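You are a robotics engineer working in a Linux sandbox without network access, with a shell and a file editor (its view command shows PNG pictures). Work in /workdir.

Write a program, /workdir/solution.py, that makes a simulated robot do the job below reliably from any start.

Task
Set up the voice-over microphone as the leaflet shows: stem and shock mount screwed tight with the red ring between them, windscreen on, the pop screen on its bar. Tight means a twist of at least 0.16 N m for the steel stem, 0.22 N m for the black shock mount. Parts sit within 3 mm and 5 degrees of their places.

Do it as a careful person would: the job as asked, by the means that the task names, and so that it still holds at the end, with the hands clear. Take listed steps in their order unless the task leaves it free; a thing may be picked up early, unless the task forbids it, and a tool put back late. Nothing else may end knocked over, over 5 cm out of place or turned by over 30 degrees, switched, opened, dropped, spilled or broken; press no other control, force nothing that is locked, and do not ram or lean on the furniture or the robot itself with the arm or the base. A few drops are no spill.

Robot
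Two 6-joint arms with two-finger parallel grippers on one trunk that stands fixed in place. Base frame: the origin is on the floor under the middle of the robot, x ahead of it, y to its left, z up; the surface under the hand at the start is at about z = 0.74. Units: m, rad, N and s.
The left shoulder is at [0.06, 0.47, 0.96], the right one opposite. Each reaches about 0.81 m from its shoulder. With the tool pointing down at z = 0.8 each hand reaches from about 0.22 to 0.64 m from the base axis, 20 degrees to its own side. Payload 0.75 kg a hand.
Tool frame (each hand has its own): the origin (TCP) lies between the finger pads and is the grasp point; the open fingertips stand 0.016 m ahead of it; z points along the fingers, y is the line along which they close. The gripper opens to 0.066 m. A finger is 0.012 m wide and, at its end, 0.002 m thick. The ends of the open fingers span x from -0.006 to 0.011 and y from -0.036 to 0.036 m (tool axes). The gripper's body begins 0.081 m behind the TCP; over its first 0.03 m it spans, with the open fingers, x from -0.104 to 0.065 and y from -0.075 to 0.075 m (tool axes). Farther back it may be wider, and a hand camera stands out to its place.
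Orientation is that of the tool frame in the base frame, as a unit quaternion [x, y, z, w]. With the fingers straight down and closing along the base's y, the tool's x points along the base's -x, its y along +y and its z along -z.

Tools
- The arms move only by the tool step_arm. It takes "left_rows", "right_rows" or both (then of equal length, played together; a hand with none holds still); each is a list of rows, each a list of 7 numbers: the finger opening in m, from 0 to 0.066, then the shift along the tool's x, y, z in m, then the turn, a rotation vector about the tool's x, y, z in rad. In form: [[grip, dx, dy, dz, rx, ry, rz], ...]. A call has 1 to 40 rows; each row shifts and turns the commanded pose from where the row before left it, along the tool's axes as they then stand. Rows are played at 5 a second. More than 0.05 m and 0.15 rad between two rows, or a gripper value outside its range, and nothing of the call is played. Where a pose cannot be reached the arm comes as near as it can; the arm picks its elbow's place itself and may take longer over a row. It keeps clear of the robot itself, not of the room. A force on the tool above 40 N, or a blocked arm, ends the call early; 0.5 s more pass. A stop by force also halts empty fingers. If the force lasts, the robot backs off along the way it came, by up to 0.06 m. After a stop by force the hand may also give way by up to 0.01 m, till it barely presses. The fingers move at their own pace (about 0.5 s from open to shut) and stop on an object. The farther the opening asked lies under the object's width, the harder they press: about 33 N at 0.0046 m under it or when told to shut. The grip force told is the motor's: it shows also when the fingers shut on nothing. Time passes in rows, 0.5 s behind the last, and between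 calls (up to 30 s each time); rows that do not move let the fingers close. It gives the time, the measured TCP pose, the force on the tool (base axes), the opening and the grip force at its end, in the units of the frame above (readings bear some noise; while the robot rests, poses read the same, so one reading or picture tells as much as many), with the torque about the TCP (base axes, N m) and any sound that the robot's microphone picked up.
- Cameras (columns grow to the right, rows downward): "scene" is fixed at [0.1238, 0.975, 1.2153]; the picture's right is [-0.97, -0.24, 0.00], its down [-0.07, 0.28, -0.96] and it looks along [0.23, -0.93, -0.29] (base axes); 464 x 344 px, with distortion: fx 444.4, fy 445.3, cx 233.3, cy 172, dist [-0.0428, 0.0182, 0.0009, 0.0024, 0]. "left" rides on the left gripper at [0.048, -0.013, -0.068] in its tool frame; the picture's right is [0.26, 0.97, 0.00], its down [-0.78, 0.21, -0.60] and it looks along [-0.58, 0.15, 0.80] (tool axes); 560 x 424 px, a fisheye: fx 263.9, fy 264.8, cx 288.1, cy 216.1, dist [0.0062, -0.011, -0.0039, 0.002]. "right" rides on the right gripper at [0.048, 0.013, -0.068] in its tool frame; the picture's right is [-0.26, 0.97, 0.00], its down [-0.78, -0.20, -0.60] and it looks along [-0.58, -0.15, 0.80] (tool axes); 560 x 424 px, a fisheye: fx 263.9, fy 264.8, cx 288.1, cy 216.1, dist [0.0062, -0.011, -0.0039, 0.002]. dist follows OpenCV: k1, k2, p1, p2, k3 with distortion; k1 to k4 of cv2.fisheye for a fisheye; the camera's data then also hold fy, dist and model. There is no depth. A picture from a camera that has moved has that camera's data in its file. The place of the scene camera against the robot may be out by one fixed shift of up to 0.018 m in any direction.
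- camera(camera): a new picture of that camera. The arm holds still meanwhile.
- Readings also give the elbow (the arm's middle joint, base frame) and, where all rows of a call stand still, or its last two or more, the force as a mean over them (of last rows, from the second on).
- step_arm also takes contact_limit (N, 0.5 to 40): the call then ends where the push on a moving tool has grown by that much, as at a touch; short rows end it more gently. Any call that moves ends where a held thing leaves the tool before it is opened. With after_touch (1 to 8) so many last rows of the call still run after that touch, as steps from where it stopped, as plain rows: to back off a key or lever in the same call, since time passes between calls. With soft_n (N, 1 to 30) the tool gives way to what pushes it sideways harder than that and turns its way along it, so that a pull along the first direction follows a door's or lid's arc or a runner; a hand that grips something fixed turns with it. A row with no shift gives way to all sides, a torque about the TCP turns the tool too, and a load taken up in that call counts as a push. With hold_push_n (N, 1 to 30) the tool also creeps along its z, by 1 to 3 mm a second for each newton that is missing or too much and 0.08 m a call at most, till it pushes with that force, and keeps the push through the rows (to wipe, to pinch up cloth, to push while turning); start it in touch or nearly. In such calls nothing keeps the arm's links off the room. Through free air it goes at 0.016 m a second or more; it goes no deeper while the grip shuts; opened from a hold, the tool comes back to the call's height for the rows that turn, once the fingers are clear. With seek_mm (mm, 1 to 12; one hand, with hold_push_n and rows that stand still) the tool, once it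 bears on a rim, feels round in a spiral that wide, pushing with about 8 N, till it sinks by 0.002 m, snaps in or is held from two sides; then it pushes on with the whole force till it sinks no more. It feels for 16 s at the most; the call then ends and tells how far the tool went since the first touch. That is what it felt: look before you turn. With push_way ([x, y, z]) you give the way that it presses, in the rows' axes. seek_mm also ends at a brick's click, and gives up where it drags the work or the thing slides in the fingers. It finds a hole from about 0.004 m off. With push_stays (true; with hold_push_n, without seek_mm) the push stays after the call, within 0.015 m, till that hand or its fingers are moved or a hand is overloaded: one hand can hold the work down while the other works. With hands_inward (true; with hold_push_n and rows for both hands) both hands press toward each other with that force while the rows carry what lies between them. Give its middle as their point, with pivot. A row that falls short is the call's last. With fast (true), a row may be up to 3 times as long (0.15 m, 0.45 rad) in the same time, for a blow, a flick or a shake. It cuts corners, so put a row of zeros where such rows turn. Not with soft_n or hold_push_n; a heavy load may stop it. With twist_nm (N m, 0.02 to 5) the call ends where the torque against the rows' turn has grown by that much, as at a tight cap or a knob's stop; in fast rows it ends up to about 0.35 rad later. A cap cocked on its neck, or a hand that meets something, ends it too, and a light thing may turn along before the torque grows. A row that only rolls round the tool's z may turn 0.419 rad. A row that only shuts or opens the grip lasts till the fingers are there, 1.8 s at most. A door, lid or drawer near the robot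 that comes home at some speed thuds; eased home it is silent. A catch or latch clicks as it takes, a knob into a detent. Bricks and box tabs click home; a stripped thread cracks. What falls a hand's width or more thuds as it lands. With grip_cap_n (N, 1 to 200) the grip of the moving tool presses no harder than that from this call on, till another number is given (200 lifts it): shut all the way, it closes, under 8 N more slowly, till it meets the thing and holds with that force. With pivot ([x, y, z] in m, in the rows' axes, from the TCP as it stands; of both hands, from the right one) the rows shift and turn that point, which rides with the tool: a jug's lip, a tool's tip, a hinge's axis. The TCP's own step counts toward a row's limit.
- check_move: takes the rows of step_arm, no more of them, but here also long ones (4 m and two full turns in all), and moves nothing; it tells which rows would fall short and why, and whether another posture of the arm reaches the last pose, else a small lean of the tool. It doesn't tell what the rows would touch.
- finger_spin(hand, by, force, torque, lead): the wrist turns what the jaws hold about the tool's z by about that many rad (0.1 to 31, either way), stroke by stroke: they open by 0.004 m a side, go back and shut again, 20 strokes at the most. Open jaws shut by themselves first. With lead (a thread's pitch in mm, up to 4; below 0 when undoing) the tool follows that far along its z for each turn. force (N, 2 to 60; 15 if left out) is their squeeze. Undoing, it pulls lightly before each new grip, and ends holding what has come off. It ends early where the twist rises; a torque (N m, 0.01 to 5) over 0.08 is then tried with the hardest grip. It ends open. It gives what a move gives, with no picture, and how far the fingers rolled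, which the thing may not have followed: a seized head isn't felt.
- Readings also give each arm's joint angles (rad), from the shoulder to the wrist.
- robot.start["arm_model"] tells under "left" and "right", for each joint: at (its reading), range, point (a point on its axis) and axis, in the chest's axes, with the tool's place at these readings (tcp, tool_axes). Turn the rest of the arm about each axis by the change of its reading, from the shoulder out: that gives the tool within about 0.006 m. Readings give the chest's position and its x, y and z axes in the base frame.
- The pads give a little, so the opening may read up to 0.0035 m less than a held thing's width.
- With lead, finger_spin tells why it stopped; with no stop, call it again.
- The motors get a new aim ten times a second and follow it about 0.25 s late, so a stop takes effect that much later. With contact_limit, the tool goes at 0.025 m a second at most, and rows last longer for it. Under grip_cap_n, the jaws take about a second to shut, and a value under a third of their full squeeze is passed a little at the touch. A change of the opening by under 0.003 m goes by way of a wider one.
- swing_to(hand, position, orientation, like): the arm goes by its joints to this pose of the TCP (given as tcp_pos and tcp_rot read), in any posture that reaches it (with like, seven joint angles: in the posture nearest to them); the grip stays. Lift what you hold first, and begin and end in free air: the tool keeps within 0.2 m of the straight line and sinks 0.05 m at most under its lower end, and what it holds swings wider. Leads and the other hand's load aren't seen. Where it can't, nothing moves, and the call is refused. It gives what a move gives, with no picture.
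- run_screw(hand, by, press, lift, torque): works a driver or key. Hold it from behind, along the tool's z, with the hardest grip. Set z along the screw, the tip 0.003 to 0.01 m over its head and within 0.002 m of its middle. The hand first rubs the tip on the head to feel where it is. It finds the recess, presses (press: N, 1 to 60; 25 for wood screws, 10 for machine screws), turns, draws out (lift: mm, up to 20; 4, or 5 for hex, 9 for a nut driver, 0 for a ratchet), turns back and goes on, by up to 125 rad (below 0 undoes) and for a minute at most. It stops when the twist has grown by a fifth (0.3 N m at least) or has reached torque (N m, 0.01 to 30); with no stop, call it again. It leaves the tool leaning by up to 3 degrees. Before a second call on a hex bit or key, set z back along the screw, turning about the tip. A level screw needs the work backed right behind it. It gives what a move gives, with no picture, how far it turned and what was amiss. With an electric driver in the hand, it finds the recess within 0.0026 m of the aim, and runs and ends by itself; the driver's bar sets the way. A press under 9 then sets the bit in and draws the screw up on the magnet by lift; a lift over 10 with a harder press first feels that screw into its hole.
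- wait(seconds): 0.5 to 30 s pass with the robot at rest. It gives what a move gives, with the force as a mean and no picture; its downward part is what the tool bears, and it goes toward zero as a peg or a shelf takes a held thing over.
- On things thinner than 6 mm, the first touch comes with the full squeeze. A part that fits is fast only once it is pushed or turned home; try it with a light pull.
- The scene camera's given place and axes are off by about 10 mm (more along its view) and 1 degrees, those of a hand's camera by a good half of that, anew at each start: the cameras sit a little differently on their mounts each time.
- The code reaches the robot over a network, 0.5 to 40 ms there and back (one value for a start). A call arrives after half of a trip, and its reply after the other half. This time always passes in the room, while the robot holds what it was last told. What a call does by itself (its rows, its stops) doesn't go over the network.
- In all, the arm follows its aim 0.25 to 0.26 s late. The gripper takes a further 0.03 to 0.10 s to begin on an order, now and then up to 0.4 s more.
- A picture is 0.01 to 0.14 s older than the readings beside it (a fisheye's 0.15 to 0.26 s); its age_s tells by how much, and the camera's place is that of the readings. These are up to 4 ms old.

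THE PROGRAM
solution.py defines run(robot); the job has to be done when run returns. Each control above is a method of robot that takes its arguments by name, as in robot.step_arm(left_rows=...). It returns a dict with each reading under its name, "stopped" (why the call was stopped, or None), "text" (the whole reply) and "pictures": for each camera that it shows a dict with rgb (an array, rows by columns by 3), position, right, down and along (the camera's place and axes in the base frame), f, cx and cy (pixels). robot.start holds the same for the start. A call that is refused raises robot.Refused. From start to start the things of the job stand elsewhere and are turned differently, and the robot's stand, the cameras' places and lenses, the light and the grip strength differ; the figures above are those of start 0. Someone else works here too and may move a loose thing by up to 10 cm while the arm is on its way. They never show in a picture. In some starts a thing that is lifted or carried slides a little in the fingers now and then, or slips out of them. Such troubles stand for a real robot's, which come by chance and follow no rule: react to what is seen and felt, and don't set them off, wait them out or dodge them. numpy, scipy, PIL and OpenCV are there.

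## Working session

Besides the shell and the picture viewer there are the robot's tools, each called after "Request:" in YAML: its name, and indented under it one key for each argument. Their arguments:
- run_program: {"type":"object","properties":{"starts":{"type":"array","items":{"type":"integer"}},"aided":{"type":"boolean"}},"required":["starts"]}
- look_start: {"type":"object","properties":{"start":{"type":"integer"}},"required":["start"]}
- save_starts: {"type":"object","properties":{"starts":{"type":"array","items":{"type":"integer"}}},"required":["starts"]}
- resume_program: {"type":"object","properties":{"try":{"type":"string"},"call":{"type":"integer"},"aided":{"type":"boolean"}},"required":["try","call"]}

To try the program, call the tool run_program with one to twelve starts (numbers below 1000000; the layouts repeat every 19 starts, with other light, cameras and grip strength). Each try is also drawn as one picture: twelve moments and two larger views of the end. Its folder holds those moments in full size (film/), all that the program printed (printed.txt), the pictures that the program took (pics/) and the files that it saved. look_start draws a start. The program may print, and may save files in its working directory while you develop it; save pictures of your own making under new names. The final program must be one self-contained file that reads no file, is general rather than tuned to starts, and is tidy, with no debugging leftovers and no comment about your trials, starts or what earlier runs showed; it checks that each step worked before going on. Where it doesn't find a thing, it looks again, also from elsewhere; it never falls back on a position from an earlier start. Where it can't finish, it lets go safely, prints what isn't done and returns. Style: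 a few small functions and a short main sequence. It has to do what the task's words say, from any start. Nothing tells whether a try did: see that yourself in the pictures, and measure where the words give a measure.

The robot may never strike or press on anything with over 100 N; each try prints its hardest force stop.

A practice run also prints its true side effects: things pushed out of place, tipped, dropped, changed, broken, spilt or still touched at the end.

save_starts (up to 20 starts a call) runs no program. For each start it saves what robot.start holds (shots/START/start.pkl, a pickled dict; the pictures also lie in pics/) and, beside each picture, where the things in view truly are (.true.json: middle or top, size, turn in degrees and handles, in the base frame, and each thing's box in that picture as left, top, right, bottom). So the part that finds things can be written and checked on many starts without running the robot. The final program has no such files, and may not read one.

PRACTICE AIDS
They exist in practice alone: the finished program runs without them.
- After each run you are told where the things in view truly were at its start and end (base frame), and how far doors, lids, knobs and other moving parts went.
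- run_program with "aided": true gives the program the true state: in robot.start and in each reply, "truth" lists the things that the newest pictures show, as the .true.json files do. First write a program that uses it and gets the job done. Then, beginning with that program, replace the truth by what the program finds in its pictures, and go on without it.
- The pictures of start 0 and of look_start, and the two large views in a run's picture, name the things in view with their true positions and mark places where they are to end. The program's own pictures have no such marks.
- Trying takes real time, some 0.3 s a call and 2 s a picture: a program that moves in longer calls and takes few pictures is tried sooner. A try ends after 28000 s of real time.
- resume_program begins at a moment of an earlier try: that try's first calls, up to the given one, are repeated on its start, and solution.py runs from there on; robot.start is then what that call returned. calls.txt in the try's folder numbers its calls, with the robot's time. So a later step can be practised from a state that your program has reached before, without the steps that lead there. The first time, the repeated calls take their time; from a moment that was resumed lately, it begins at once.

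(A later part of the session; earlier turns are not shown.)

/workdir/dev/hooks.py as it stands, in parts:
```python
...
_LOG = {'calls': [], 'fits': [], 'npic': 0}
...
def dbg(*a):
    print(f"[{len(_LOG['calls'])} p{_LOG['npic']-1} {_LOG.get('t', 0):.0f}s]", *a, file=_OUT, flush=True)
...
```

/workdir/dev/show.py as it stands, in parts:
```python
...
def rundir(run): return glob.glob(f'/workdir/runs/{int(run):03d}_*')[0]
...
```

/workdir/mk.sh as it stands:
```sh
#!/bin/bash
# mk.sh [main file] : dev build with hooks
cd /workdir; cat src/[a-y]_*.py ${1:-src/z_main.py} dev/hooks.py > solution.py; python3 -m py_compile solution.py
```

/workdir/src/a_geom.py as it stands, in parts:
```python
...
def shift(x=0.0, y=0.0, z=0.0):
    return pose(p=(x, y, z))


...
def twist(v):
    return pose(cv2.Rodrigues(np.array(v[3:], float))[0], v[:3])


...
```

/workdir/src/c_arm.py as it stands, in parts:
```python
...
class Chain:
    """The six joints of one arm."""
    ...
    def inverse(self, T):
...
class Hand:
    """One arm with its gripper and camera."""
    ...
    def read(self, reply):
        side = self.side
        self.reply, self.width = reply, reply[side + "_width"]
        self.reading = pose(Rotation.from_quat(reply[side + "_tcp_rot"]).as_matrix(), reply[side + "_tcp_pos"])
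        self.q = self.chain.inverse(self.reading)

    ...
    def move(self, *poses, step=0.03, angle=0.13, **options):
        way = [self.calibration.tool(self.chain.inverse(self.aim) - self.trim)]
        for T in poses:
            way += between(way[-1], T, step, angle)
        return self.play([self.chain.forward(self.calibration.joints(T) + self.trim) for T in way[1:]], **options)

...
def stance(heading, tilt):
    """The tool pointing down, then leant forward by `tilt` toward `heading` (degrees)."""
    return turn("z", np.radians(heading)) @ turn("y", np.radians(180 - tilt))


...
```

```bash
cd /workdir && cat dev/t2.py dev/t3.py dev/show.py dev/ov.py dev/lib.py dev/lag.py; ls runs; ls runs/007*; cat runs/007*/printed.txt | tail -5
```

```text
TINT = {"stem": "wood", "ring": "red", "mount": "dark", "windscreen": "blue", "pop screen": "dark", 'bar': 'any', 'microphone': 'any'}
HOME = {"stem": shift(-.07, .11), "ring": shift(-.07, .19), "mount": shift(.045, .15), "microphone": MIC_HOLDER, "windscreen": shift(.05, -.195), "bar": BAR_HOLDER, "pop screen": shift(-.06, -.185)}
PARTS = dict(HOME); HELD = {}; FIRM = {'microphone'}
def solids(names): return [s for n in names for s in placed(SHAPES[n], PARTS[n])]
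def look(H):
    v = H.picture(); v.mask_fingers(H.mount, H.width)
    for n, G in HELD.items(): PARTS[n] = H.tool @ G
    H.calibration.correct(H.q, H.mount, v, lambda eye: outline(BOARD + solids(FIRM), eye, solids(set(PARTS) - FIRM)))
    for n, G in HELD.items(): PARTS[n] = H.tool @ G
    v.camera = H.tool @ H.mount
    return v
def refit(v, name, sig):
    P = PARTS[name]
    f = Fit(v, lambda eye: outline(SHAPES[name], eye, placed(solids(set(PARTS) - {name}) + BOARD[1:], inv(P))), inv(v.camera) @ P, np.diag(sig)[:, np.array(sig) > 0])
    PARTS[name] = P @ f.change; dbg(name, mm(PARTS[name])); return f
def search(v, name):
    P = PARTS[name]
    g = grid(np.arange(-.05, .05, .002), np.arange(-.05, .05, .002))
    E = outline(SHAPES[name], (inv(P) @ v.camera)[:3, 3])
    sc = scan(v, v.tint(TINT[name]), E, np.array([inv(v.camera) @ P @ shift(*a) for a in g]), 2.5, 0.4)
    PARTS[name] = P @ shift(*g[sc.argmax()]); refit(v, name, [.002, .002, 0, 0, 0, 0])
def settle(H, T, tol=0.001, n=8):
    for i in range(n):
        e = (H.tool - T)[:3, 3]; dbg('settle', (e * 1e3).round(1), np.degrees(length(untwist(inv(T) @ H.tool)[3:])).round(1), (H.trim * 1e3).round())
        if length(e) < tol: break
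        q = H.calibration.joints(T); H.trim = H.trim + 0.8 * (q - H.q)
        H.play([H.chain.forward(q + H.trim)])
def truth(H, name):
    t = [t for t in H.reply.get('truth', []) if t['name'].endswith(name)]
    return [(t['centre'], t['yaw'], t['tilt'], t['foot_top_z']) for t in t]
def st(H, tag, name):
    r = H.reply; dbg(tag, ((H.tool @ HELD.get(name, np.eye(4)))[:3, 3] * 1e3).round(1), 'F', r[H.side + '_force'], r[H.side + '_wrist_torque'], 'w', H.width, r[H.side + '_grasp_force'], truth(H, name))
def wake(H, p, az):
    H.move(shift(*p) @ stance(az, -5))
    v1 = H.picture(); H.set_grip(0.045); v2 = H.picture(); w2 = H.width; H.set_grip(OPEN)
    H.mount = find_mount([v1, v2], [OPEN, w2], H.mount)
    v1.mask_fingers(H.mount, OPEN)
    b = find_board(H, v1); dbg(b)
    H.calibration = Calibration(H.chain, *b)
def pick(H, name, z, az, tilt, pad=(0.003, 0, 0.004)):
    G = lambda: PARTS[name] @ shift(z=z) @ stance(az, tilt) @ inv(shift(*pad))
    H.move(shift(z=.05) @ G()); refit(look(H), name, [.002, .002, 0, 0, 0, 0]); settle(H, shift(z=.05) @ G(), n=1)
    H.move(G(), step=.008); settle(H, G(), n=5); refit(look(H), name, [.001, .001, 0, 0, 0, 0])
    H.set_grip(0); refit(look(H), name, [.001, .001, 0, 0, 0, 0]); HELD[name] = inv(H.tool) @ PARTS[name]; st(H, 'shut', name); dbg(mm(HELD[name]))
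    H.move(shift(z=.05) @ G(), step=.015)
def inhand(H, name):
    refit(look(H), name, [.001] * 3 + [.02, .02, 0]); HELD[name] = inv(H.tool) @ PARTS[name]; dbg('held', mm(HELD[name]))
def over(H, name, S, az):
    T = inv(HELD[name]); a = np.arctan2(-T[0, 1], T[1, 1])
    return S @ turn('z', np.radians(az) - a) @ T
def run(robot):
    L = Hand(robot, 'left'); R = Hand(robot, 'right')
    R.move(shift(0.3, -0.4, 0.3) @ stance(30, 0))
    wake(L, (0.40, 0.12, 0.27), -25)
    v = look(L)
    for n in ('ring', 'mount', 'stem'): search(v, n)
    n = 'stem'
    pick(L, n, 0.045, -50, 20)
    L.move(over(L, n, STUD @ shift(z=.05), -53)); inhand(L, n)
    L.move(over(L, n, STUD @ shift(z=.036), -53), step=.005); settle(L, over(L, n, STUD @ shift(z=.036), -53), n=2); inhand(L, n)
    settle(L, over(L, n, STUD @ shift(z=.032), -53), .0005, 10); st(L, 'over', n)
    down = lambda: (L.aim[:3, :3].T @ [0, 0, -1]).tolist()
    L.play([L.aim] * 8, hold_push_n=4, push_way=down()); st(L, 'push', n); inhand(L, n)
    L.play([L.aim] * 8, hold_push_n=6, push_way=down(), seek_mm=3); st(L, 'seek', n); inhand(L, n)
    L.play([L.aim] * 2); st(L, 'still', n)
    for k in range(5):
        piv = (inv(L.tool) @ STUD @ shift(z=.06))[:3, 3].tolist(); ax = L.tool[2, :3]
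        for sgn, w in ((-1, 0.0), (1, 0.04)):
            L.set_grip(w)
            for i in range(2 if (k or sgn > 0) else 1):
                L.read(robot.step_arm(left_rows=[[w, 0, 0, 0, *(ax * sgn * 0.1).tolist()]] * 8, pivot=piv)); st(L, f'turn {sgn}', n)
    look(L)
TINT = {"stem": "wood", "ring": "red", "mount": "dark", "windscreen": "blue", "pop screen": "dark", 'bar': 'any', 'microphone': 'any'}
HOME = {"stem": shift(-.07, .11), "ring": shift(-.07, .19), "mount": shift(.045, .15), "microphone": MIC_HOLDER, "windscreen": shift(.05, -.195), "bar": BAR_HOLDER, "pop screen": shift(-.06, -.185)}
PARTS = dict(HOME); HELD = {}; FIRM = {'microphone'}
def solids(names): return [s for n in names for s in placed(SHAPES[n], PARTS[n])]
def look(H):
    v = H.picture(); v.mask_fingers(H.mount, H.width)
    for n, G in HELD.items(): PARTS[n] = H.tool @ G
    H.calibration.correct(H.q, H.mount, v, lambda eye: outline(BOARD + solids(FIRM), eye, solids(set(PARTS) - FIRM)))
    for n, G in HELD.items(): PARTS[n] = H.tool @ G
    v.camera = H.tool @ H.mount
    return v
def refit(v, name, sig):
    P = PARTS[name]
    f = Fit(v, lambda eye: outline(SHAPES[name], eye, placed(solids(set(PARTS) - {name}) + BOARD[1:], inv(P))), inv(v.camera) @ P, np.diag(sig)[:, np.array(sig) > 0])
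    PARTS[name] = P @ f.change; dbg(name, mm(PARTS[name])); return f
def search(v, name):
    P = PARTS[name]
    g = grid(np.arange(-.05, .05, .002), np.arange(-.05, .05, .002))
    E = outline(SHAPES[name], (inv(P) @ v.camera)[:3, 3])
    sc = scan(v, v.tint(TINT[name]), E, np.array([inv(v.camera) @ P @ shift(*a) for a in g]), 2.5, 0.4)
    PARTS[name] = P @ shift(*g[sc.argmax()]); refit(v, name, [.002, .002, 0, 0, 0, 0])
def settle(H, T, tol=0.001, n=8):
    for i in range(n):
        e = (H.tool - T)[:3, 3]; dbg('settle', (e * 1e3).round(1), np.degrees(length(untwist(inv(T) @ H.tool)[3:])).round(1), (H.trim * 1e3).round())
        if length(e) < tol: break
        q = H.calibration.joints(T); H.trim = H.trim + 0.8 * (q - H.q)
        H.play([H.chain.forward(q + H.trim)])
def truth(H, name):
    t = [t for t in H.reply.get('truth', []) if t['name'].endswith(name)]
    return [(t['centre'], t['yaw'], t['tilt'], t['foot_top_z']) for t in t]
def st(H, tag, name):
    r = H.reply; dbg(tag, ((H.tool @ HELD.get(name, np.eye(4)))[:3, 3] * 1e3).round(1), 'F', r[H.side + '_force'], r[H.side + '_wrist_torque'], 'w', H.width, r[H.side + '_grasp_force'], truth(H, name))
def wake(H, p, az):
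    H.move(shift(*p) @ stance(az, -5))
    v1 = H.picture(); H.set_grip(0.045); v2 = H.picture(); w2 = H.width; H.set_grip(OPEN)
    H.mount = find_mount([v1, v2], [OPEN, w2], H.mount)
    v1.mask_fingers(H.mount, OPEN)
    b = find_board(H, v1); dbg(b)
    H.calibration = Calibration(H.chain, *b)
def pick(H, name, z, az, tilt, pad=(0.003, 0, 0.004)):
    G = lambda: PARTS[name] @ shift(z=z) @ stance(az, tilt) @ inv(shift(*pad))
    H.move(shift(z=.05) @ G()); refit(look(H), name, [.002, .002, 0, 0, 0, 0]); settle(H, shift(z=.05) @ G(), n=1)
    H.move(G(), step=.008); settle(H, G(), n=5); refit(look(H), name, [.001, .001, 0, 0, 0, 0])
    H.set_grip(0); refit(look(H), name, [.001, .001, 0, 0, 0, 0]); HELD[name] = inv(H.tool) @ PARTS[name]; st(H, 'shut', name); dbg(mm(HELD[name]))
    H.move(shift(z=.05) @ G(), step=.015)
def inhand(H, name):
    refit(look(H), name, [.001] * 3 + [.02, .02, 0]); HELD[name] = inv(H.tool) @ PARTS[name]; dbg('held', mm(HELD[name]))
def over(H, name, S, az):
    T = inv(HELD[name]); a = np.arctan2(-T[0, 1], T[1, 1])
    return S @ turn('z', np.radians(az) - a) @ T
def run(robot):
    L = Hand(robot, 'left'); R = Hand(robot, 'right'); rng = np.random.default_rng(1); _LOG['lag'] = []
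    for H, s in ((L, -1), (R, 1)):
        H.move(shift(0.36, -0.40 * s, 0.3) @ stance(30 * s, 10))
    for H, s in ((R, 1),):
        for r, tilt in ((0.40, 10), (0.55, 25), (0.68, 45)):
            T0 = shift(0.06 + r * .94, -0.47 - r * .34, 0.08) @ stance(5 * s, tilt)
            H.move(shift(z=.1) @ T0, T0)
            for i in range(24):
                T = shift(*rng.normal(size=3) * .012) @ T0 @ twist(np.r_[0, 0, 0, rng.normal(size=3) * .04]) if i < 12 else shift(z=.04 * (i % 2)) @ T0
                q0 = H.q; H.move(T, step=.008, angle=.03); q1 = H.q; r1 = H.reply
                H.play([H.aim]); _LOG['lag'].append((r, i, q0, q1, H.q, H.chain.inverse(H.aim), r1[H.side + '_force'] + r1[H.side + '_wrist_torque']))
import sys,pickle,numpy as np,cv2,glob,json,os
def rundir(run): return glob.glob(f'/workdir/runs/{int(run):03d}_*')[0]
def pics(run):
    out=[]
    for f in sorted(glob.glob(rundir(run)+'/pics/*.png'),key=lambda f:(int(os.path.basename(f).split('_')[0]),f)):
        n=os.path.basename(f)[:-4]
        if n.startswith('000'): continue
        p=json.load(open(f[:-4]+'.json')); p={k:(np.array(v) if isinstance(v,list) else v) for k,v in p.items()}
        p['rgb']=cv2.imread(f)[:,:,::-1].copy()
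        out.append((n,n.split('_')[1],p))
    return out
def mosaic(ims,n):
    h=max(i.shape[0] for i in ims); w=max(i.shape[1] for i in ims)
    ims=[np.pad(i,((0,h-i.shape[0]),(0,w-i.shape[1]),(0,0))) for i in ims]
    while len(ims)%n: ims.append(ims[0]*0)
    return np.vstack([np.hstack(ims[i:i+n]) for i in range(0,len(ims),n)])
def gam(im,g=0.7): return (255*(im/255.)**g).astype(np.uint8)
if __name__=='__main__':
    P=pics(sys.argv[1]); idx=eval(sys.argv[2]) if len(sys.argv)>2 and sys.argv[2]!='-' else range(len(P)); n=int(sys.argv[3]) if len(sys.argv)>3 else 3; sc=float(sys.argv[4]) if len(sys.argv)>4 else 1
    ims=[]
    for i in idx:
        t,c,p=P[i]; im=gam(p['rgb'][:,:,::-1])
        if c!='scene': im=im[::-1,::-1]
        im=cv2.resize(im,None,fx=sc,fy=sc,interpolation=cv2.INTER_CUBIC if sc>1 else cv2.INTER_AREA)
        cv2.putText(im,f'{i} {t}',(5,16),0,0.5,(0,255,255),1); ims.append(im)
    cv2.imwrite('/workdir/pics/v.png',mosaic(ims,n))
from lib import *
# ov.py RUN idxlist ncols scale [crop x0,y0,x1,y1 in flipped picture]
run=sys.argv[1]; P=pics(run); L=pickle.load(open(rundir(run)+'/log.pkl','rb')); sc=float(sys.argv[4]); ims=[]
for i in eval(sys.argv[2]):
    if P[i][1]=='scene': ims.append(cv2.resize(gam(P[i][2]['rgb'][:,:,::-1]),None,fx=sc*1.2,fy=sc*1.2,interpolation=cv2.INTER_CUBIC)); continue
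    v=View(P[i][2]); F=[f for f in L['fits'] if f['pic']==i%len(P)]
    if F: v.free=np.unpackbits(F[-1]['free']).reshape(v.free.shape)
    im=overlay(v,[(f['T'],f['E']) for f in F],sc,False)
    if len(sys.argv)>5: x0,y0,x1,y1=[int(c*sc) for c in eval(sys.argv[5])]; im=im[y0:y1,x0:x1].copy()
    cv2.putText(im,f'{i} '+' '.join(f"{f['tag']} {f['share']:.2f}" for f in F),(5,14),0,0.45,(0,255,255),1); ims.append(im)
cv2.imwrite('/workdir/pics/v.png',mosaic(ims,int(sys.argv[3])))
import glob,pickle,json,sys,time
for _f in sorted(glob.glob('/workdir/src/[a-y]_*.py')): exec(compile(open(_f).read(),_f,'exec'))
from show import *
np.set_printoptions(linewidth=200,suppress=True)
def overlay(view,TE,sc=1.5,mask=True):
    im=gam(np.clip(view.rgb[:,:,::-1],0,255))
    if mask: im[cv2.morphologyEx(view.free,cv2.MORPH_GRADIENT,np.ones((2,2)))>0]=(255,0,255)
    im=cv2.resize(im,None,fx=sc,fy=sc,interpolation=cv2.INTER_CUBIC)
    for (T,E),col in zip(TE,[(0,255,0),(0,255,255),(255,255,0),(0,0,255),(255,0,0)]*3):
        for p in view.project(at(T,E[:,:3])): cv2.circle(im,tuple((((p+.5)*sc-.5)*16).astype(int).tolist()),12,col,-1,cv2.LINE_AA,4)
    return im[::-1,::-1].copy()
def toolpose(d,side): return pose(Rotation.from_quat(d[side+'_tcp_rot']).as_matrix(),d[side+'_tcp_pos'])
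from lib import *
ch=Chain(pickle.load(open('../shots/1/start.pkl','rb')),'right')
for run in (8,9,10):
    D=pickle.load(open(rundir(run)+'/log.pkl','rb'))['lag']
    for r in (.4,.55,.68):
        d=[x for x in D if x[0]==r]; dq=np.array([x[3]-x[2] for x in d])*1e3; e=np.array([x[5]-x[3] for x in d])*1e3; cr=np.array([x[4]-x[3] for x in d])*1e3
        f=lambda a: f'{a.mean():5.1f}±{a.std():3.1f}' if len(a) else '    -    '
        print(run,r,' | '.join(f(e[dq[:,j]>8,j])+' '+f(e[dq[:,j]<-8,j]) for j in range(6)),'creep',(cr*np.sign(dq)).mean(0)[:3].round(1))
        p=np.array([ch.forward(x[3])[:3,3]-ch.forward(x[5])[:3,3] for x in d[14::2]])*1e3; print('      down err',p.mean(0).round(1),p.std(0).round(2))
    tau=np.array([ch.jacobian(x[3]).T@x[6] for x in D]); e=np.array([x[5]-x[3] for x in D])
    print('  K',[ (np.polyfit(e[:,j],-tau[:,j],1).round(2).tolist(),np.corrcoef(e[:,j],-tau[:,j])[0,1].round(2).item()) for j in range(6)])
002_start3
003_start1
004_start1
005_start1
006_start3
007_start1
008_start1
008_start10
008_start4
calls.txt
dbg.txt
film
film.png
log.pkl
pics
printed.txt
solution.py
```

View /workdir/start0/pics/000_scene.png

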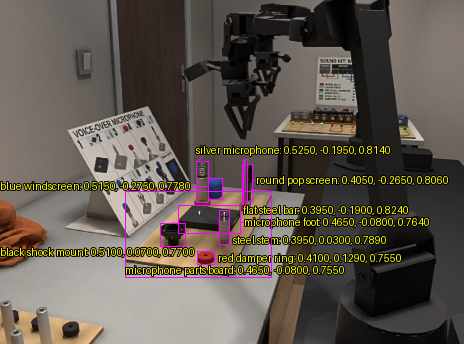

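```bash
cd /workdir/dev && python3 - <<'E'
import re
s=open('show.py').read()
s=s.replace("def rundir(run): return glob.glob(f'/workdir/runs/{int(run):03d}_*')[0]","def rundir(run):\n    a=str(run).split('_'); return sorted(glob.glob(f'/workdir/runs/{int(a[0]):03d}_start'+(a[1] if len(a)>1 else '*')))[0]")
open('show.py','w').write(s)
s=open('lag.py').read().replace("(8,9,10)","('8_1','8_4','8_10')")
open('lag.py','w').write(s)
E
python3 lag.py; for s in 1 4 10; do python3 -c "
import pickle
d=pickle.load(open('/workdir/shots/$s/start.pkl','rb'))
print({k:d[k] for k in d if k.startswith('right')})"; done; cat ../runs/008_start1/dbg.txt | head; grep -h check_move ../runs/*/dbg.txt | head -3; python3 - <<'E'
import pickle
L=pickle.load(open('/workdir/runs/007_start1/log.pkl','rb'))
for c in L['calls']:
    if 'seek_mm' in c[1]: print(c[2]['text'][:1500]); print([k for k in c[2]])
print(L['calls'][-3][2]['truth'])
E
```

```text
8_1 0.4   1.8±2.0  -3.6±1.3 |   4.3±1.5 -18.9±1.7 |   2.4±2.6 -13.0±2.9 | -18.6±1.8 -22.0±3.9 |   1.5±3.2  -7.0±4.1 |  12.3±4.5   8.1±5.2 creep [0.3 0.4 0.8]
      down err [1.2 2.6 1.9] [0.53 0.15 0.34]
8_1 0.55   0.5±1.2  -4.4±2.2 |   1.0±2.5 -29.1±2.8 |   0.9±3.4 -16.0±3.0 | -13.0±3.8 -19.4±3.3 |   2.5±2.3  -7.7±2.8 |  11.6±4.0   3.2±5.1 creep [0.1 0.4 0.8]
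      down err [-0.   1.3  0.5] [0.85 0.26 0.64]
8_1 0.68   0.7±1.2  -2.9±2.2 |  -4.3±2.2 -37.1±2.5 |   0.2±3.0 -18.2±6.3 | -16.3±6.9 -25.3±3.7 |   4.9±4.7  -4.4±3.1 |  13.8±6.6   7.6±6.9 creep [0.  0.5 0.3]
      down err [-0.4  3.2 -3.4] [0.54 0.29 1.04]
  K [([31.61, 0.09], 0.12), ([90.91, 0.53], 0.77), ([196.45, 1.33], 0.86), ([-4.52, -0.05], -0.17), ([-90.66, -0.08], -0.43), ([-2.08, 0.02], -0.27)]
8_4 0.4  -1.1±2.0  -5.0±2.5 |  -1.0±2.0 -24.9±2.4 |   4.1±3.2 -12.8±2.4 | -19.9±1.7 -25.6±5.3 |   2.5±2.6  -6.2±3.5 |  15.6±5.1  11.4±6.3 creep [0.  0.6 0.5]
      down err [2.3 3.4 0.9] [0.73 0.41 0.75]
8_4 0.55  -1.1±0.6  -4.6±1.6 |  -0.7±2.2 -30.8±2.6 |   2.4±2.4 -17.2±4.2 | -16.5±4.7 -25.3±7.0 |   0.9±4.9  -6.4±3.3 |  12.2±7.9   7.7±5.2 creep [-0.   0.8  1.4]
      down err [0.7 2.5 0.3] [0.26 0.76 0.19]
8_4 0.68  -0.4±1.5  -5.2±1.7 |  -1.6±3.0 -36.4±2.4 |  -2.4±4.8 -23.2±8.5 | -16.1±4.5 -25.2±5.1 |   2.4±5.4  -6.8±3.9 |  11.4±6.2   4.0±4.1 creep [0.  1.  0.8]
      down err [-1.1  3.5 -3. ] [0.76 0.29 1.29]
  K [([1.44, 0.04], 0.01), ([89.49, 0.68], 0.74), ([181.31, 1.23], 0.85), ([-2.98, -0.02], -0.13), ([-101.1, -0.2], -0.45), ([-2.55, 0.03], -0.26)]
8_10 0.4   0.4±1.2  -5.1±1.7 |   2.8±2.1 -23.3±1.6 |   6.4±2.9 -11.0±2.9 | -19.1±3.2 -25.3±5.8 |   2.2±3.0  -5.8±2.7 |  12.5±6.2   7.9±4.8 creep [0.3 0.5 0.6]
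      down err [2.8 3.1 2.3] [0.71 0.32 0.45]
8_10 0.55   0.1±1.4  -3.8±1.9 |   1.4±1.4 -30.6±2.4 |   2.4±3.2 -12.9±3.2 | -20.2±2.9 -24.2±3.9 |   1.8±3.7  -7.2±2.6 |  13.5±4.6   8.3±3.7 creep [0.1 0.4 1. ]
      down err [0.6 1.4 1.2] [0.21 0.14 0.28]
8_10 0.68   0.8±0.4  -4.5±0.6 |  -1.6±2.9 -35.8±2.4 |   0.3±4.4 -14.2±5.6 | -19.1±6.2 -24.7±5.5 |   4.9±4.7  -3.8±3.4 |  11.2±7.3   8.9±6.8 creep [-0.   0.3  0.3]
      down err [-0.   1.9 -0.8] [0.22 0.21 0.77]
  K [([43.24, 0.07], 0.19), ([100.98, 0.79], 0.82), ([180.43, 0.92], 0.84), ([-1.36, -0.01], -0.05), ([-84.64, 0.01], -0.4), ([-2.84, 0.03], -0.24)]
{'right_tcp_pos': [0.3694, -0.1938, 1.02], 'right_tcp_rot': [-0.003, 1.0, -0.004, -0.005], 'right_force': [-0.2, 0.0, -0.6], 'right_wrist_torque': [0.01, -0.01, 0.03], 'right_width': 0.0659, 'right_grasp_force': 0.1, 'right_joint angles': [0.728, 0.202, 0.0, 1.443, 0.0, 1.511, 0.723], 'right_elbow': [0.1498, -0.3927, 1.2417]}
{'right_tcp_pos': [0.3177, -0.1539, 1.0342], 'right_tcp_rot': [-0.002, 1.0, -0.006, -0.005], 'right_force': [-1.3, -0.2, -0.5], 'right_wrist_torque': [0.0, -0.01, -0.01], 'right_width': 0.066, 'right_grasp_force': 0.1, 'right_joint angles': [0.887, 0.176, 0.0, 1.431, 0.0, 1.55, 0.881], 'right_elbow': [0.1292, -0.383, 1.2446]}
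{'right_tcp_pos': [0.4116, -0.2457, 1.0091], 'right_tcp_rot': [-0.002, 1.0, -0.005, -0.006], 'right_force': [-0.1, -0.9, 0.2], 'right_wrist_torque': [0.0, 0.04, 0.01], 'right_width': 0.0662, 'right_grasp_force': 0.1, 'right_joint angles': [0.569, 0.213, 0.0, 1.464, -0.002, 1.48, 0.564], 'right_elbow': [0.1649, -0.4041, 1.2421]}
[149 p-1 175s] cpu 0.74723958
time_s: 53.8
left_tcp_pos: [0.3937, 0.0265, 0.8228]
left_tcp_rot: [0.415, 0.89, -0.083, 0.168]
left_force: [-1.0, 0.9, 0.7]
left_mean force: [0.52, -1.35, 7.16]
left_wrist_torque: [-0.18, -0.14, -0.08]
left_width: 0.0244
left_grasp_force: 24.0
left_joint angles: [0.93, 0.637, 0.0, 1.487, -0.019, 0.642, 0.07]
left_elbow: [0.1962, 0.2843, 1.1634]
right_tcp_pos: [0.2985, -0.3996, 1.0478]
right_tcp_rot: [-0.258, 0.966, 0.004, -0.001]
right_force: [0.3, -0.3, 0.1]
right_mean force: [1.41, 0.54, -0.05]
right_wrist_torque: [-0.03, 0.05, -0.05]
right_width: 0.0659
right_grasp_force: 0.1
right_joint angles: [0.281, -0.361, 0.0, 1.979, 0.009, 1.525, -0.243]
right_elbow: [0.0108, -0.4856, 1.2628]
left joints allow a turn about the tool's z of: [3.142, -2.967]
the left tool went since the first touch: [-0.0005, 0.0022, -0.0074]
chest position: [-0.0002, -0.0, 0.9601]
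chest axes: [[1.0, 0.0, 0.0], [0.0, 1.0, 0.0], [0.0, 0.0, 1.0]]
stopped in row 8 (left hand): it sank and bears again, or is held from two sides; the commanded pose is now the measured one
['stopped', 'text', 'time_s', 'left_tcp_pos', 'left_tcp_rot', 'left_force', 'left_mean force', 'left_wrist_torque', 'left_width', 'left_grasp_force', 'left_joint angles', 'left_elbow', 'right_tcp_pos', 'right_tcp_rot', 'right_force', 'right_mean force', 'right_wrist_torque', 'right_width', 'right_grasp_force', 'right_joint angles', 'right_elbow', "left joints allow a turn about the tool's z of", 'the left tool went since the first touch', 'chest position', 'chest axes', 'stopped in row 8 (left hand)', 'truth']
[{'name': 'red damper ring', 'centre': [0.282, 0.179, 0.755], 'size': [0.038, 0.038, 0.012], 'yaw': 94.0, 'tilt': 0, 'foot_top_z': [0.749, 0.761]}, {'name': 'silver microphone', 'centre': [0.425, -0.095, 0.814], 'size': [0.032, 0.032, 0.13], 'yaw': -90.0, 'tilt': 0, 'foot_top_z': [0.749, 0.879]}, {'name': 'blue windscreen', 'centre': [0.415, -0.175, 0.778], 'size': [0.05, 0.05, 0.058], 'yaw': -90.0, 'tilt': 0, 'foot_top_z': [0.749, 0.807]}, {'name': 'flat steel bar', 'centre': [0.295, -0.09, 0.824], 'size': [0.012, 0.006, 0.15], 'yaw': -90.0, 'tilt': 0, 'foot_top_z': [0.749, 0.899]}, {'name': 'round pop screen', 'centre': [0.305, -0.165, 0.806], 'size': [0.088, 0.016, 0.114], 'yaw': -90.0, 'tilt': 0, 'foot_top_z': [0.749, 0.863]}, {'name': 'steel stem', 'centre': [0.395, 0.02, 0.813], 'size': [0.025, 0.025, 0.081], 'yaw': -146.0, 'tilt': 0, 'foot_top_z': [0.772, 0.853]}, {'name': 'black shock mount', 'centre': [0.41, 0.17, 0.77], 'size': [0.06, 0.06, 0.042], 'yaw': -90.0, 'tilt': 0, 'foot_top_z': [0.749, 0.791]}, {'name': 'microphone foot', 'centre': [0.365, 0.02, 0.764], 'size':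 [0.11, 0.14, 0.03], 'yaw': -90.0, 'tilt': 0, 'foot_top_z': [0.749, 0.779]}, {'name': 'microphone parts board', 'centre': [0.365, 0.02, 0.755], 'size': [0.5, 0.24, 0.031], 'yaw': -90.0, 'tilt': 0, 'foot_top_z': [0.74, 0.771]}, {'name': 'microphone leaflet', 'centre': [0.605, -0.043, 0.873], 'size': [0.42, 0.193, 0.265], 'yaw': -89.0, 'tilt': 0, 'foot_top_z': [0.74, 1.005]}]
```

```bash
cd /workdir && cat > dev/t4.py <<'E'
def run(robot):
    L = Hand(robot, 'left'); R = Hand(robot, 'right'); rng = np.random.default_rng(1); _LOG['lag'] = []
    for H, s in ((L, -1), (R, 1)):
        T = shift(0.36, -0.40 * s, 1.05) @ stance(30 * s, 10)
        H.read(robot.swing_to(hand=H.side, position=T[:3, 3].tolist(), orientation=Rotation.from_matrix(T[:3, :3]).as_quat().tolist())); H.aim = T
        dbg(H.side, ((H.chain.inverse(T) - H.q) * 1e3).round(1))
    for H, s in ((R, 1), (L, -1)):
        for r, tilt, z, az in ((0.32, 0, .2, 0), (0.42, 10, .15, 0), (0.5, 45, .15, 70), (0.55, 20, .3, 0), (0.62, 30, .15, -30), (0.69, 45, .15, 0)):
            T0 = shift(0.06 + r * .94, (-0.47 - r * .34) * s, z) @ stance((-20 + az) * s, tilt)
            H.move(T0)
            for i in range(10):
                T = shift(*rng.normal(size=3) * .015) @ T0 @ twist(np.r_[0, 0, 0, rng.normal(size=3) * .04])
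                q0 = H.q; H.move(T, step=.006, angle=.03); r1 = H.reply
                _LOG['lag'].append((s, r, q0, H.q, H.chain.inverse(H.aim), r1[H.side + '_force'] + r1[H.side + '_wrist_torque']))
E
./mk.sh dev/t4.py
```

```text
(no output)
```

Request:
run_program:
  starts: [1,23,48]
  aided: true

```text
start 1: the program ran to its end; ended at 238 s after 134 calls; force stops 0; side effects: none; picture: runs/009_start1/film.png
truly, at the start (base frame, m): red damper ring middle [0.282, 0.179, 0.755], turned 94.0 degrees; silver microphone middle [0.425, -0.095, 0.814], turned -90.0 degrees; blue windscreen middle [0.415, -0.175, 0.778], turned -90.0 degrees; flat steel bar middle [0.295, -0.09, 0.824], turned -90.0 degrees; round pop screen middle [0.305, -0.165, 0.806], turned -90.0 degrees; steel stem middle [0.295, 0.13, 0.789], turned -90.0 degrees; black shock mount middle [0.41, 0.17, 0.77], turned -90.0 degrees; microphone leaflet middle [0.605, -0.043, 0.873], turned -89.0 degrees; microphone foot middle [0.365, 0.02, 0.764], turned -90.0 degrees; microphone parts board middle [0.365, 0.02, 0.755], turned -90.0 degrees
truly, at the end (base frame, m): red damper ring middle [0.282, 0.179, 0.755], turned 94.0 degrees; silver microphone middle [0.425, -0.095, 0.814], turned -90.0 degrees; blue windscreen middle [0.415, -0.175, 0.778], turned -90.0 degrees; flat steel bar middle [0.295, -0.09, 0.824], turned -90.0 degrees; round pop screen middle [0.305, -0.165, 0.806], turned -90.0 degrees; steel stem middle [0.295, 0.13, 0.789], turned -90.0 degrees; black shock mount middle [0.41, 0.17, 0.77], turned -90.0 degrees; black fan cassette middle [0.625, 0.645, 0.798], turned -90.0 degrees; white dust filter middle [0.625, 0.585, 0.802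], turned -90.0 degrees; green screen cloth middle [0.799, 0.638, 0.768], its own corners [[0.914, 0.68, 0.741], [0.896, 0.573, 0.741], [0.725, 0.649, 0.775], [0.866, 0.706, 0.743]], 19% lying open; silver top plate middle [0.628, 0.84, 0.769], turned -90.0 degrees; silver sleeve middle [0.51, 0.65, 0.792], turned -90.0 degrees; black thumb nut middle [0.625, 0.535, 0.757], turned -90.0 degrees; silver sleeve middle [0.51, 0.595, 0.792], turned -90.0 degrees; black thumb nut middle [0.565, 0.535, 0.757], turned -90.0 degrees; drive parts board middle [0.55, 0.84, 0.752], turned -90.0 degrees
truly, parts that move: door turns from 0 (shut) to 100 (open) degrees: 0 at the start, 0 to 0 on the way, 0 at the end

start 23: the program ran to its end; ended at 234 s after 134 calls; force stops 0; side effects: none; picture: runs/009_start23/film.png
truly, at the start (base frame, m): red damper ring middle [0.445, 0.21, 0.755], turned -90.0 degrees; silver microphone middle [0.575, -0.095, 0.814], turned -90.0 degrees; blue windscreen middle [0.576, -0.168, 0.778], turned 74.0 degrees; flat steel bar middle [0.445, -0.09, 0.824], turned -90.0 degrees; round pop screen middle [0.455, -0.165, 0.806], turned -90.0 degrees; steel stem middle [0.445, 0.13, 0.789], turned -90.0 degrees; black shock mount middle [0.56, 0.17, 0.77], turned -90.0 degrees; microphone foot middle [0.515, 0.02, 0.764], turned -90.0 degrees; microphone parts board middle [0.515, 0.02, 0.755], turned -90.0 degrees
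truly, at the end (base frame, m): red damper ring middle [0.445, 0.21, 0.755], turned -90.0 degrees; silver microphone middle [0.575, -0.095, 0.814], turned -90.0 degrees; blue windscreen middle [0.576, -0.168, 0.778], turned 74.0 degrees; flat steel bar middle [0.445, -0.09, 0.824], turned -90.0 degrees; round pop screen middle [0.455, -0.165, 0.806], turned -90.0 degrees; steel stem middle [0.445, 0.13, 0.789], turned -90.0 degrees; black shock mount middle [0.56, 0.17, 0.77], turned -90.0 degrees; black fan cassette middle [0.775, 0.645, 0.798], turned -90.0 degrees; silver sleeve middle [0.66, 0.595, 0.792], turned -90.0 degrees; drive chassis middle [0.628, 0.839, 0.817], turned -90.0 degrees; drive parts board middle [0.7, 0.84, 0.752], turned -90.0 degrees; silver top plate middle [0.778, 0.84, 0.769], turned -90.0 degrees; green screen cloth middle [0.949, 0.637, 0.768], its own corners [[1.064, 0.679, 0.741], [1.046, 0.573, 0.741], [0.875, 0.649, 0.775], [1.017, 0.706, 0.743]], 19% lying open; drive array leaflet middle [0.974, 1.02, 0.873], turned -90.0 degrees

start 48: the program ran to its end; ended at 235 s after 134 calls; force stops 0; side effects: none; picture: runs/009_start48/film.png
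truly, at the start (base frame, m): red damper ring middle [0.445, 0.11, 0.755], turned -90.0 degrees; silver microphone middle [0.575, -0.195, 0.814], turned -90.0 degrees; blue windscreen middle [0.565, -0.275, 0.778], turned -90.0 degrees; flat steel bar middle [0.445, -0.19, 0.824], turned -90.0 degrees; round pop screen middle [0.455, -0.265, 0.806], turned -90.0 degrees; steel stem middle [0.445, 0.03, 0.789], turned -90.0 degrees; black shock mount middle [0.56, 0.07, 0.77], turned -90.0 degrees; microphone foot middle [0.515, -0.08, 0.764], turned -90.0 degrees; microphone parts board middle [0.515, -0.08, 0.755], turned -90.0 degrees
truly, at the end (base frame, m): red damper ring middle [0.445, 0.11, 0.755], turned -90.0 degrees; silver microphone middle [0.575, -0.195, 0.814], turned -90.0 degrees; blue windscreen middle [0.565, -0.275, 0.778], turned -90.0 degrees; flat steel bar middle [0.445, -0.19, 0.824], turned -90.0 degrees; round pop screen middle [0.455, -0.265, 0.806], turned -90.0 degrees; steel stem middle [0.445, 0.03, 0.789], turned -90.0 degrees; black shock mount middle [0.56, 0.07, 0.77], turned -90.0 degrees; drive chassis middle [0.628, 0.74, 0.817], turned -90.0 degrees; drive parts board middle [0.7, 0.74, 0.752], turned -90.0 degrees; silver top plate middle [0.778, 0.74, 0.769], turned -90.0 degrees; silver sleeve middle [0.66, 0.55, 0.792], turned -90.0 degrees; silver sleeve middle [0.595, 0.495, 0.792], turned -90.0 degrees; white dust filter middle [0.775, 0.485, 0.802], turned -90.0 degrees; black thumb nut middle [0.775, 0.435, 0.757], turned -90.0 degrees; green screen cloth middle [0.949, 0.537, 0.768], its own corners [[1.064, 0.579, 0.741], [1.046, 0.473, 0.741], [0.875, 0.549, 0.775], [1.017, 0.606, 0.743]], 19% lying open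; drive array leaflet middle [0.974, 0.92, 0.873], turned -90.0 degrees
```

```bash
cd /workdir/dev && cat ../runs/009_start1/dbg.txt | head; cat > lag2.py <<'E'
from lib import *
S=pickle.load(open('../shots/1/start.pkl','rb')); CH={1:Chain(S,'right'),-1:Chain(S,'left')}
print(S['arm_model']['left']['range'],S['arm_model']['right']['range'])
def feats(q): return np.array([np.sin(q[1]+.2),np.sin(q[1]+q[2]),np.sin(q[1]+q[2])*np.cos(q[4])+np.cos(q[1]+q[2])*np.sin(q[4])*np.cos(q[3])])
A=[]
for run in ('9_1','9_23','9_48'):
    D=pickle.load(open(rundir(run)+'/log.pkl','rb'))['lag']; A+=D
for s in (1,-1):
    for r in sorted({x[1] for x in A}):
        d=[x for x in A if x[1]==r and x[0]==s]; dq=np.array([x[3]-x[2] for x in d])*1e3; e=np.array([x[4]-x[3] for x in d])*1e3
        f=lambda a: f'{a.mean():5.1f}±{a.std():3.1f}' if len(a) else '    -    '
        print(s,r,' | '.join(f(e[dq[:,j]>8,j])+' '+f(e[dq[:,j]<-8,j]) for j in range(6)),feats(d[0][3]).round(2))
dq=np.array([x[3]-x[2] for x in A])*1e3; e=np.array([x[4]-x[3] for x in A])*1e3; F=np.array([np.r_[1,feats(x[3])] for x in A])
for j,cols in ((0,[0]),(1,[0,1,2,3]),(2,[0,2,3]),(3,[0]),(4,[0,3]),(5,[0])):
    m=abs(dq[:,j])>10; X=np.c_[F[:,cols],F[:,cols]*np.sign(dq[:,[j]])][m]; c=np.linalg.lstsq(X,e[m,j],rcond=None)[0]; res=e[m,j]-X@c
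    print(j,c.round(1),res.std().round(1),[ (res*np.sign(dq[m,j]))[(np.arange(len(A))//60==k)[m]].mean().round(1).item() for k in range(6)], np.corrcoef(res*np.sign(dq[m,j]),abs(dq[m,j]))[0,1].round(2))
E
python3 lag2.py
```

```text
[1 p-1 2s] left [ -2.  -21.3   2.4  -0.5  -7.6  -4.1]
[2 p-1 3s] right [ -4.4 -22.4   3.1   1.9  -6.9  -8.8]
[134 p-1 238s] cpu 0.8029308
[[-3.05433, 3.05433], [-1.81514, 1.22173], [0.0, 0.0], [0.03491, 3.10669], [-3.05433, 3.05433], [-1.8326, 2.19911], [-3.05433, 3.05433]] [[-3.05433, 3.05433], [-1.81514, 1.22173], [0.0, 0.0], [0.03491, 3.10669], [-3.05433, 3.05433], [-1.8326, 2.19911], [-3.05433, 3.05433]]
1 0.32   3.6±2.9  -1.7±2.0 |  -2.7±3.0 -21.6±3.1 |   1.0±2.9 -15.3±3.0 |   2.1±2.5  -5.5±2.1 |   3.4±3.0  -3.8±3.0 |   4.4±4.7  -1.7±3.6 [ 0.17  0.93 -0.05]
1 0.42   4.4±2.0  -0.8±1.5 |  -1.9±1.6 -28.1±1.8 |   2.0±2.3 -16.4±3.0 |  -0.7±2.9  -5.0±3.4 |   5.3±2.8  -5.7±1.9 |   7.6±4.4  -0.0±3.8 [0.43 0.85 0.16]
1 0.5   2.9±1.6  -3.7±1.0 |  -4.7±2.2 -32.9±2.1 |  -1.0±2.7 -15.4±3.2 |   8.4±2.4  -1.3±2.9 |   5.3±3.1  -2.2±2.1 |   2.9±3.7  -3.0±4.0 [0.77 0.87 0.06]
1 0.55   0.8±1.3  -3.7±1.2 |  -4.1±5.2 -33.8±2.5 |  -2.4±4.1 -20.1±9.6 |   6.3±2.6  -1.9±3.0 |   3.5±6.2  -4.5±4.2 |  -1.8±4.0  -6.9±2.9 [0.65 1.   0.28]
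1 0.62   2.4±1.1  -3.0±1.2 |  -7.4±2.8 -40.7±3.5 |   4.6±5.9 -16.3±5.0 |   4.2±2.4  -6.2±3.8 |  -1.1±5.1 -10.3±4.1 |   2.7±4.3  -6.9±3.8 [0.82 0.98 0.38]
1 0.69   0.9±1.3  -1.3±1.7 |  -6.8±2.0 -41.6±1.8 |  -0.2±4.8 -16.6±4.2 |  12.3±5.1   7.2±10.5 |  -1.3±4.4  -6.4±4.7 | -11.8±10.1 -11.5±5.8 [0.86 0.94 0.68]
-1 0.32   3.1±1.4  -3.0±2.2 |  -2.2±0.7 -21.3±3.0 |   0.3±2.9 -15.4±2.5 |   2.4±1.9  -4.5±2.3 |   3.8±2.5  -5.2±2.8 |   4.7±2.8  -3.0±4.1 [ 0.21  0.91 -0.02]
-1 0.42   3.7±1.2  -3.8±1.9 |  -2.0±2.5 -26.5±1.8 |  -2.2±2.3 -19.0±3.2 |   4.1±2.7  -4.9±2.8 |   5.0±2.8  -4.7±3.6 |   7.2±3.0  -4.5±3.5 [0.41 0.86 0.15]
-1 0.5   3.8±1.3  -3.2±1.0 |  -0.4±2.5 -31.2±2.1 |  -3.6±3.7 -22.6±4.4 |   7.4±3.0  -2.0±2.9 |   6.9±2.9  -2.3±4.2 |   7.2±4.6  -1.5±4.4 [0.68 0.9  0.  ]
-1 0.55   2.3±1.5  -2.0±1.5 |  -0.3±3.3 -29.3±2.4 |  -7.7±5.8 -23.0±4.7 |   2.2±2.4  -4.5±3.5 |   4.2±3.7  -3.5±4.1 |   3.6±4.0  -3.5±3.5 [0.61 1.   0.33]
-1 0.62   2.2±2.2  -3.2±1.6 |   0.4±2.5 -34.5±3.0 |  -9.2±5.4 -26.9±6.9 |   2.0±3.6  -6.6±4.1 |   5.7±5.5  -3.1±6.9 |   3.5±3.2  -2.6±5.4 [0.78 0.97 0.38]
-1 0.69   7.0±7.9  -0.7±1.7 |   0.6±2.6 -34.4±2.1 | -11.0±4.7 -32.4±7.3 |  -7.8±8.6 -14.0±7.2 |  10.5±4.0  -3.2±5.4 |  15.7±8.5   8.6±10.4 [0.83 0.91 0.73]
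0 [0.3 2.8] 2.6 [-0.2, 0.3, -0.6, 0.4, -0.2, 0.2] 0.0
1 [ -4.6 -12.2  -5.6  -0.4  14.3   9.   -6.4   3.1] 3.5 [-0.7, 0.6, -0.5, 0.1, 0.3, 0.2] 0.05
2 [-1.5 -8.  -8.4  5.8  2.7  1. ] 6.3 [-0.8, -0.3, 0.5, 0.3, -0.0, 0.4] 0.11
3 [-0.3  3.7] 6.6 [-0.3, -0.7, 0.7, -0.6, 0.5, 0.4] 0.12
4 [ 0.3 -2.4  4.5 -1.3] 4.8 [-0.6, -0.1, -0.4, 1.1, 0.1, -0.1] 0.1
5 [0.5 3.5] 7.3 [-0.2, 0.2, -0.3, -0.2, 0.0, 0.4] 0.12
```

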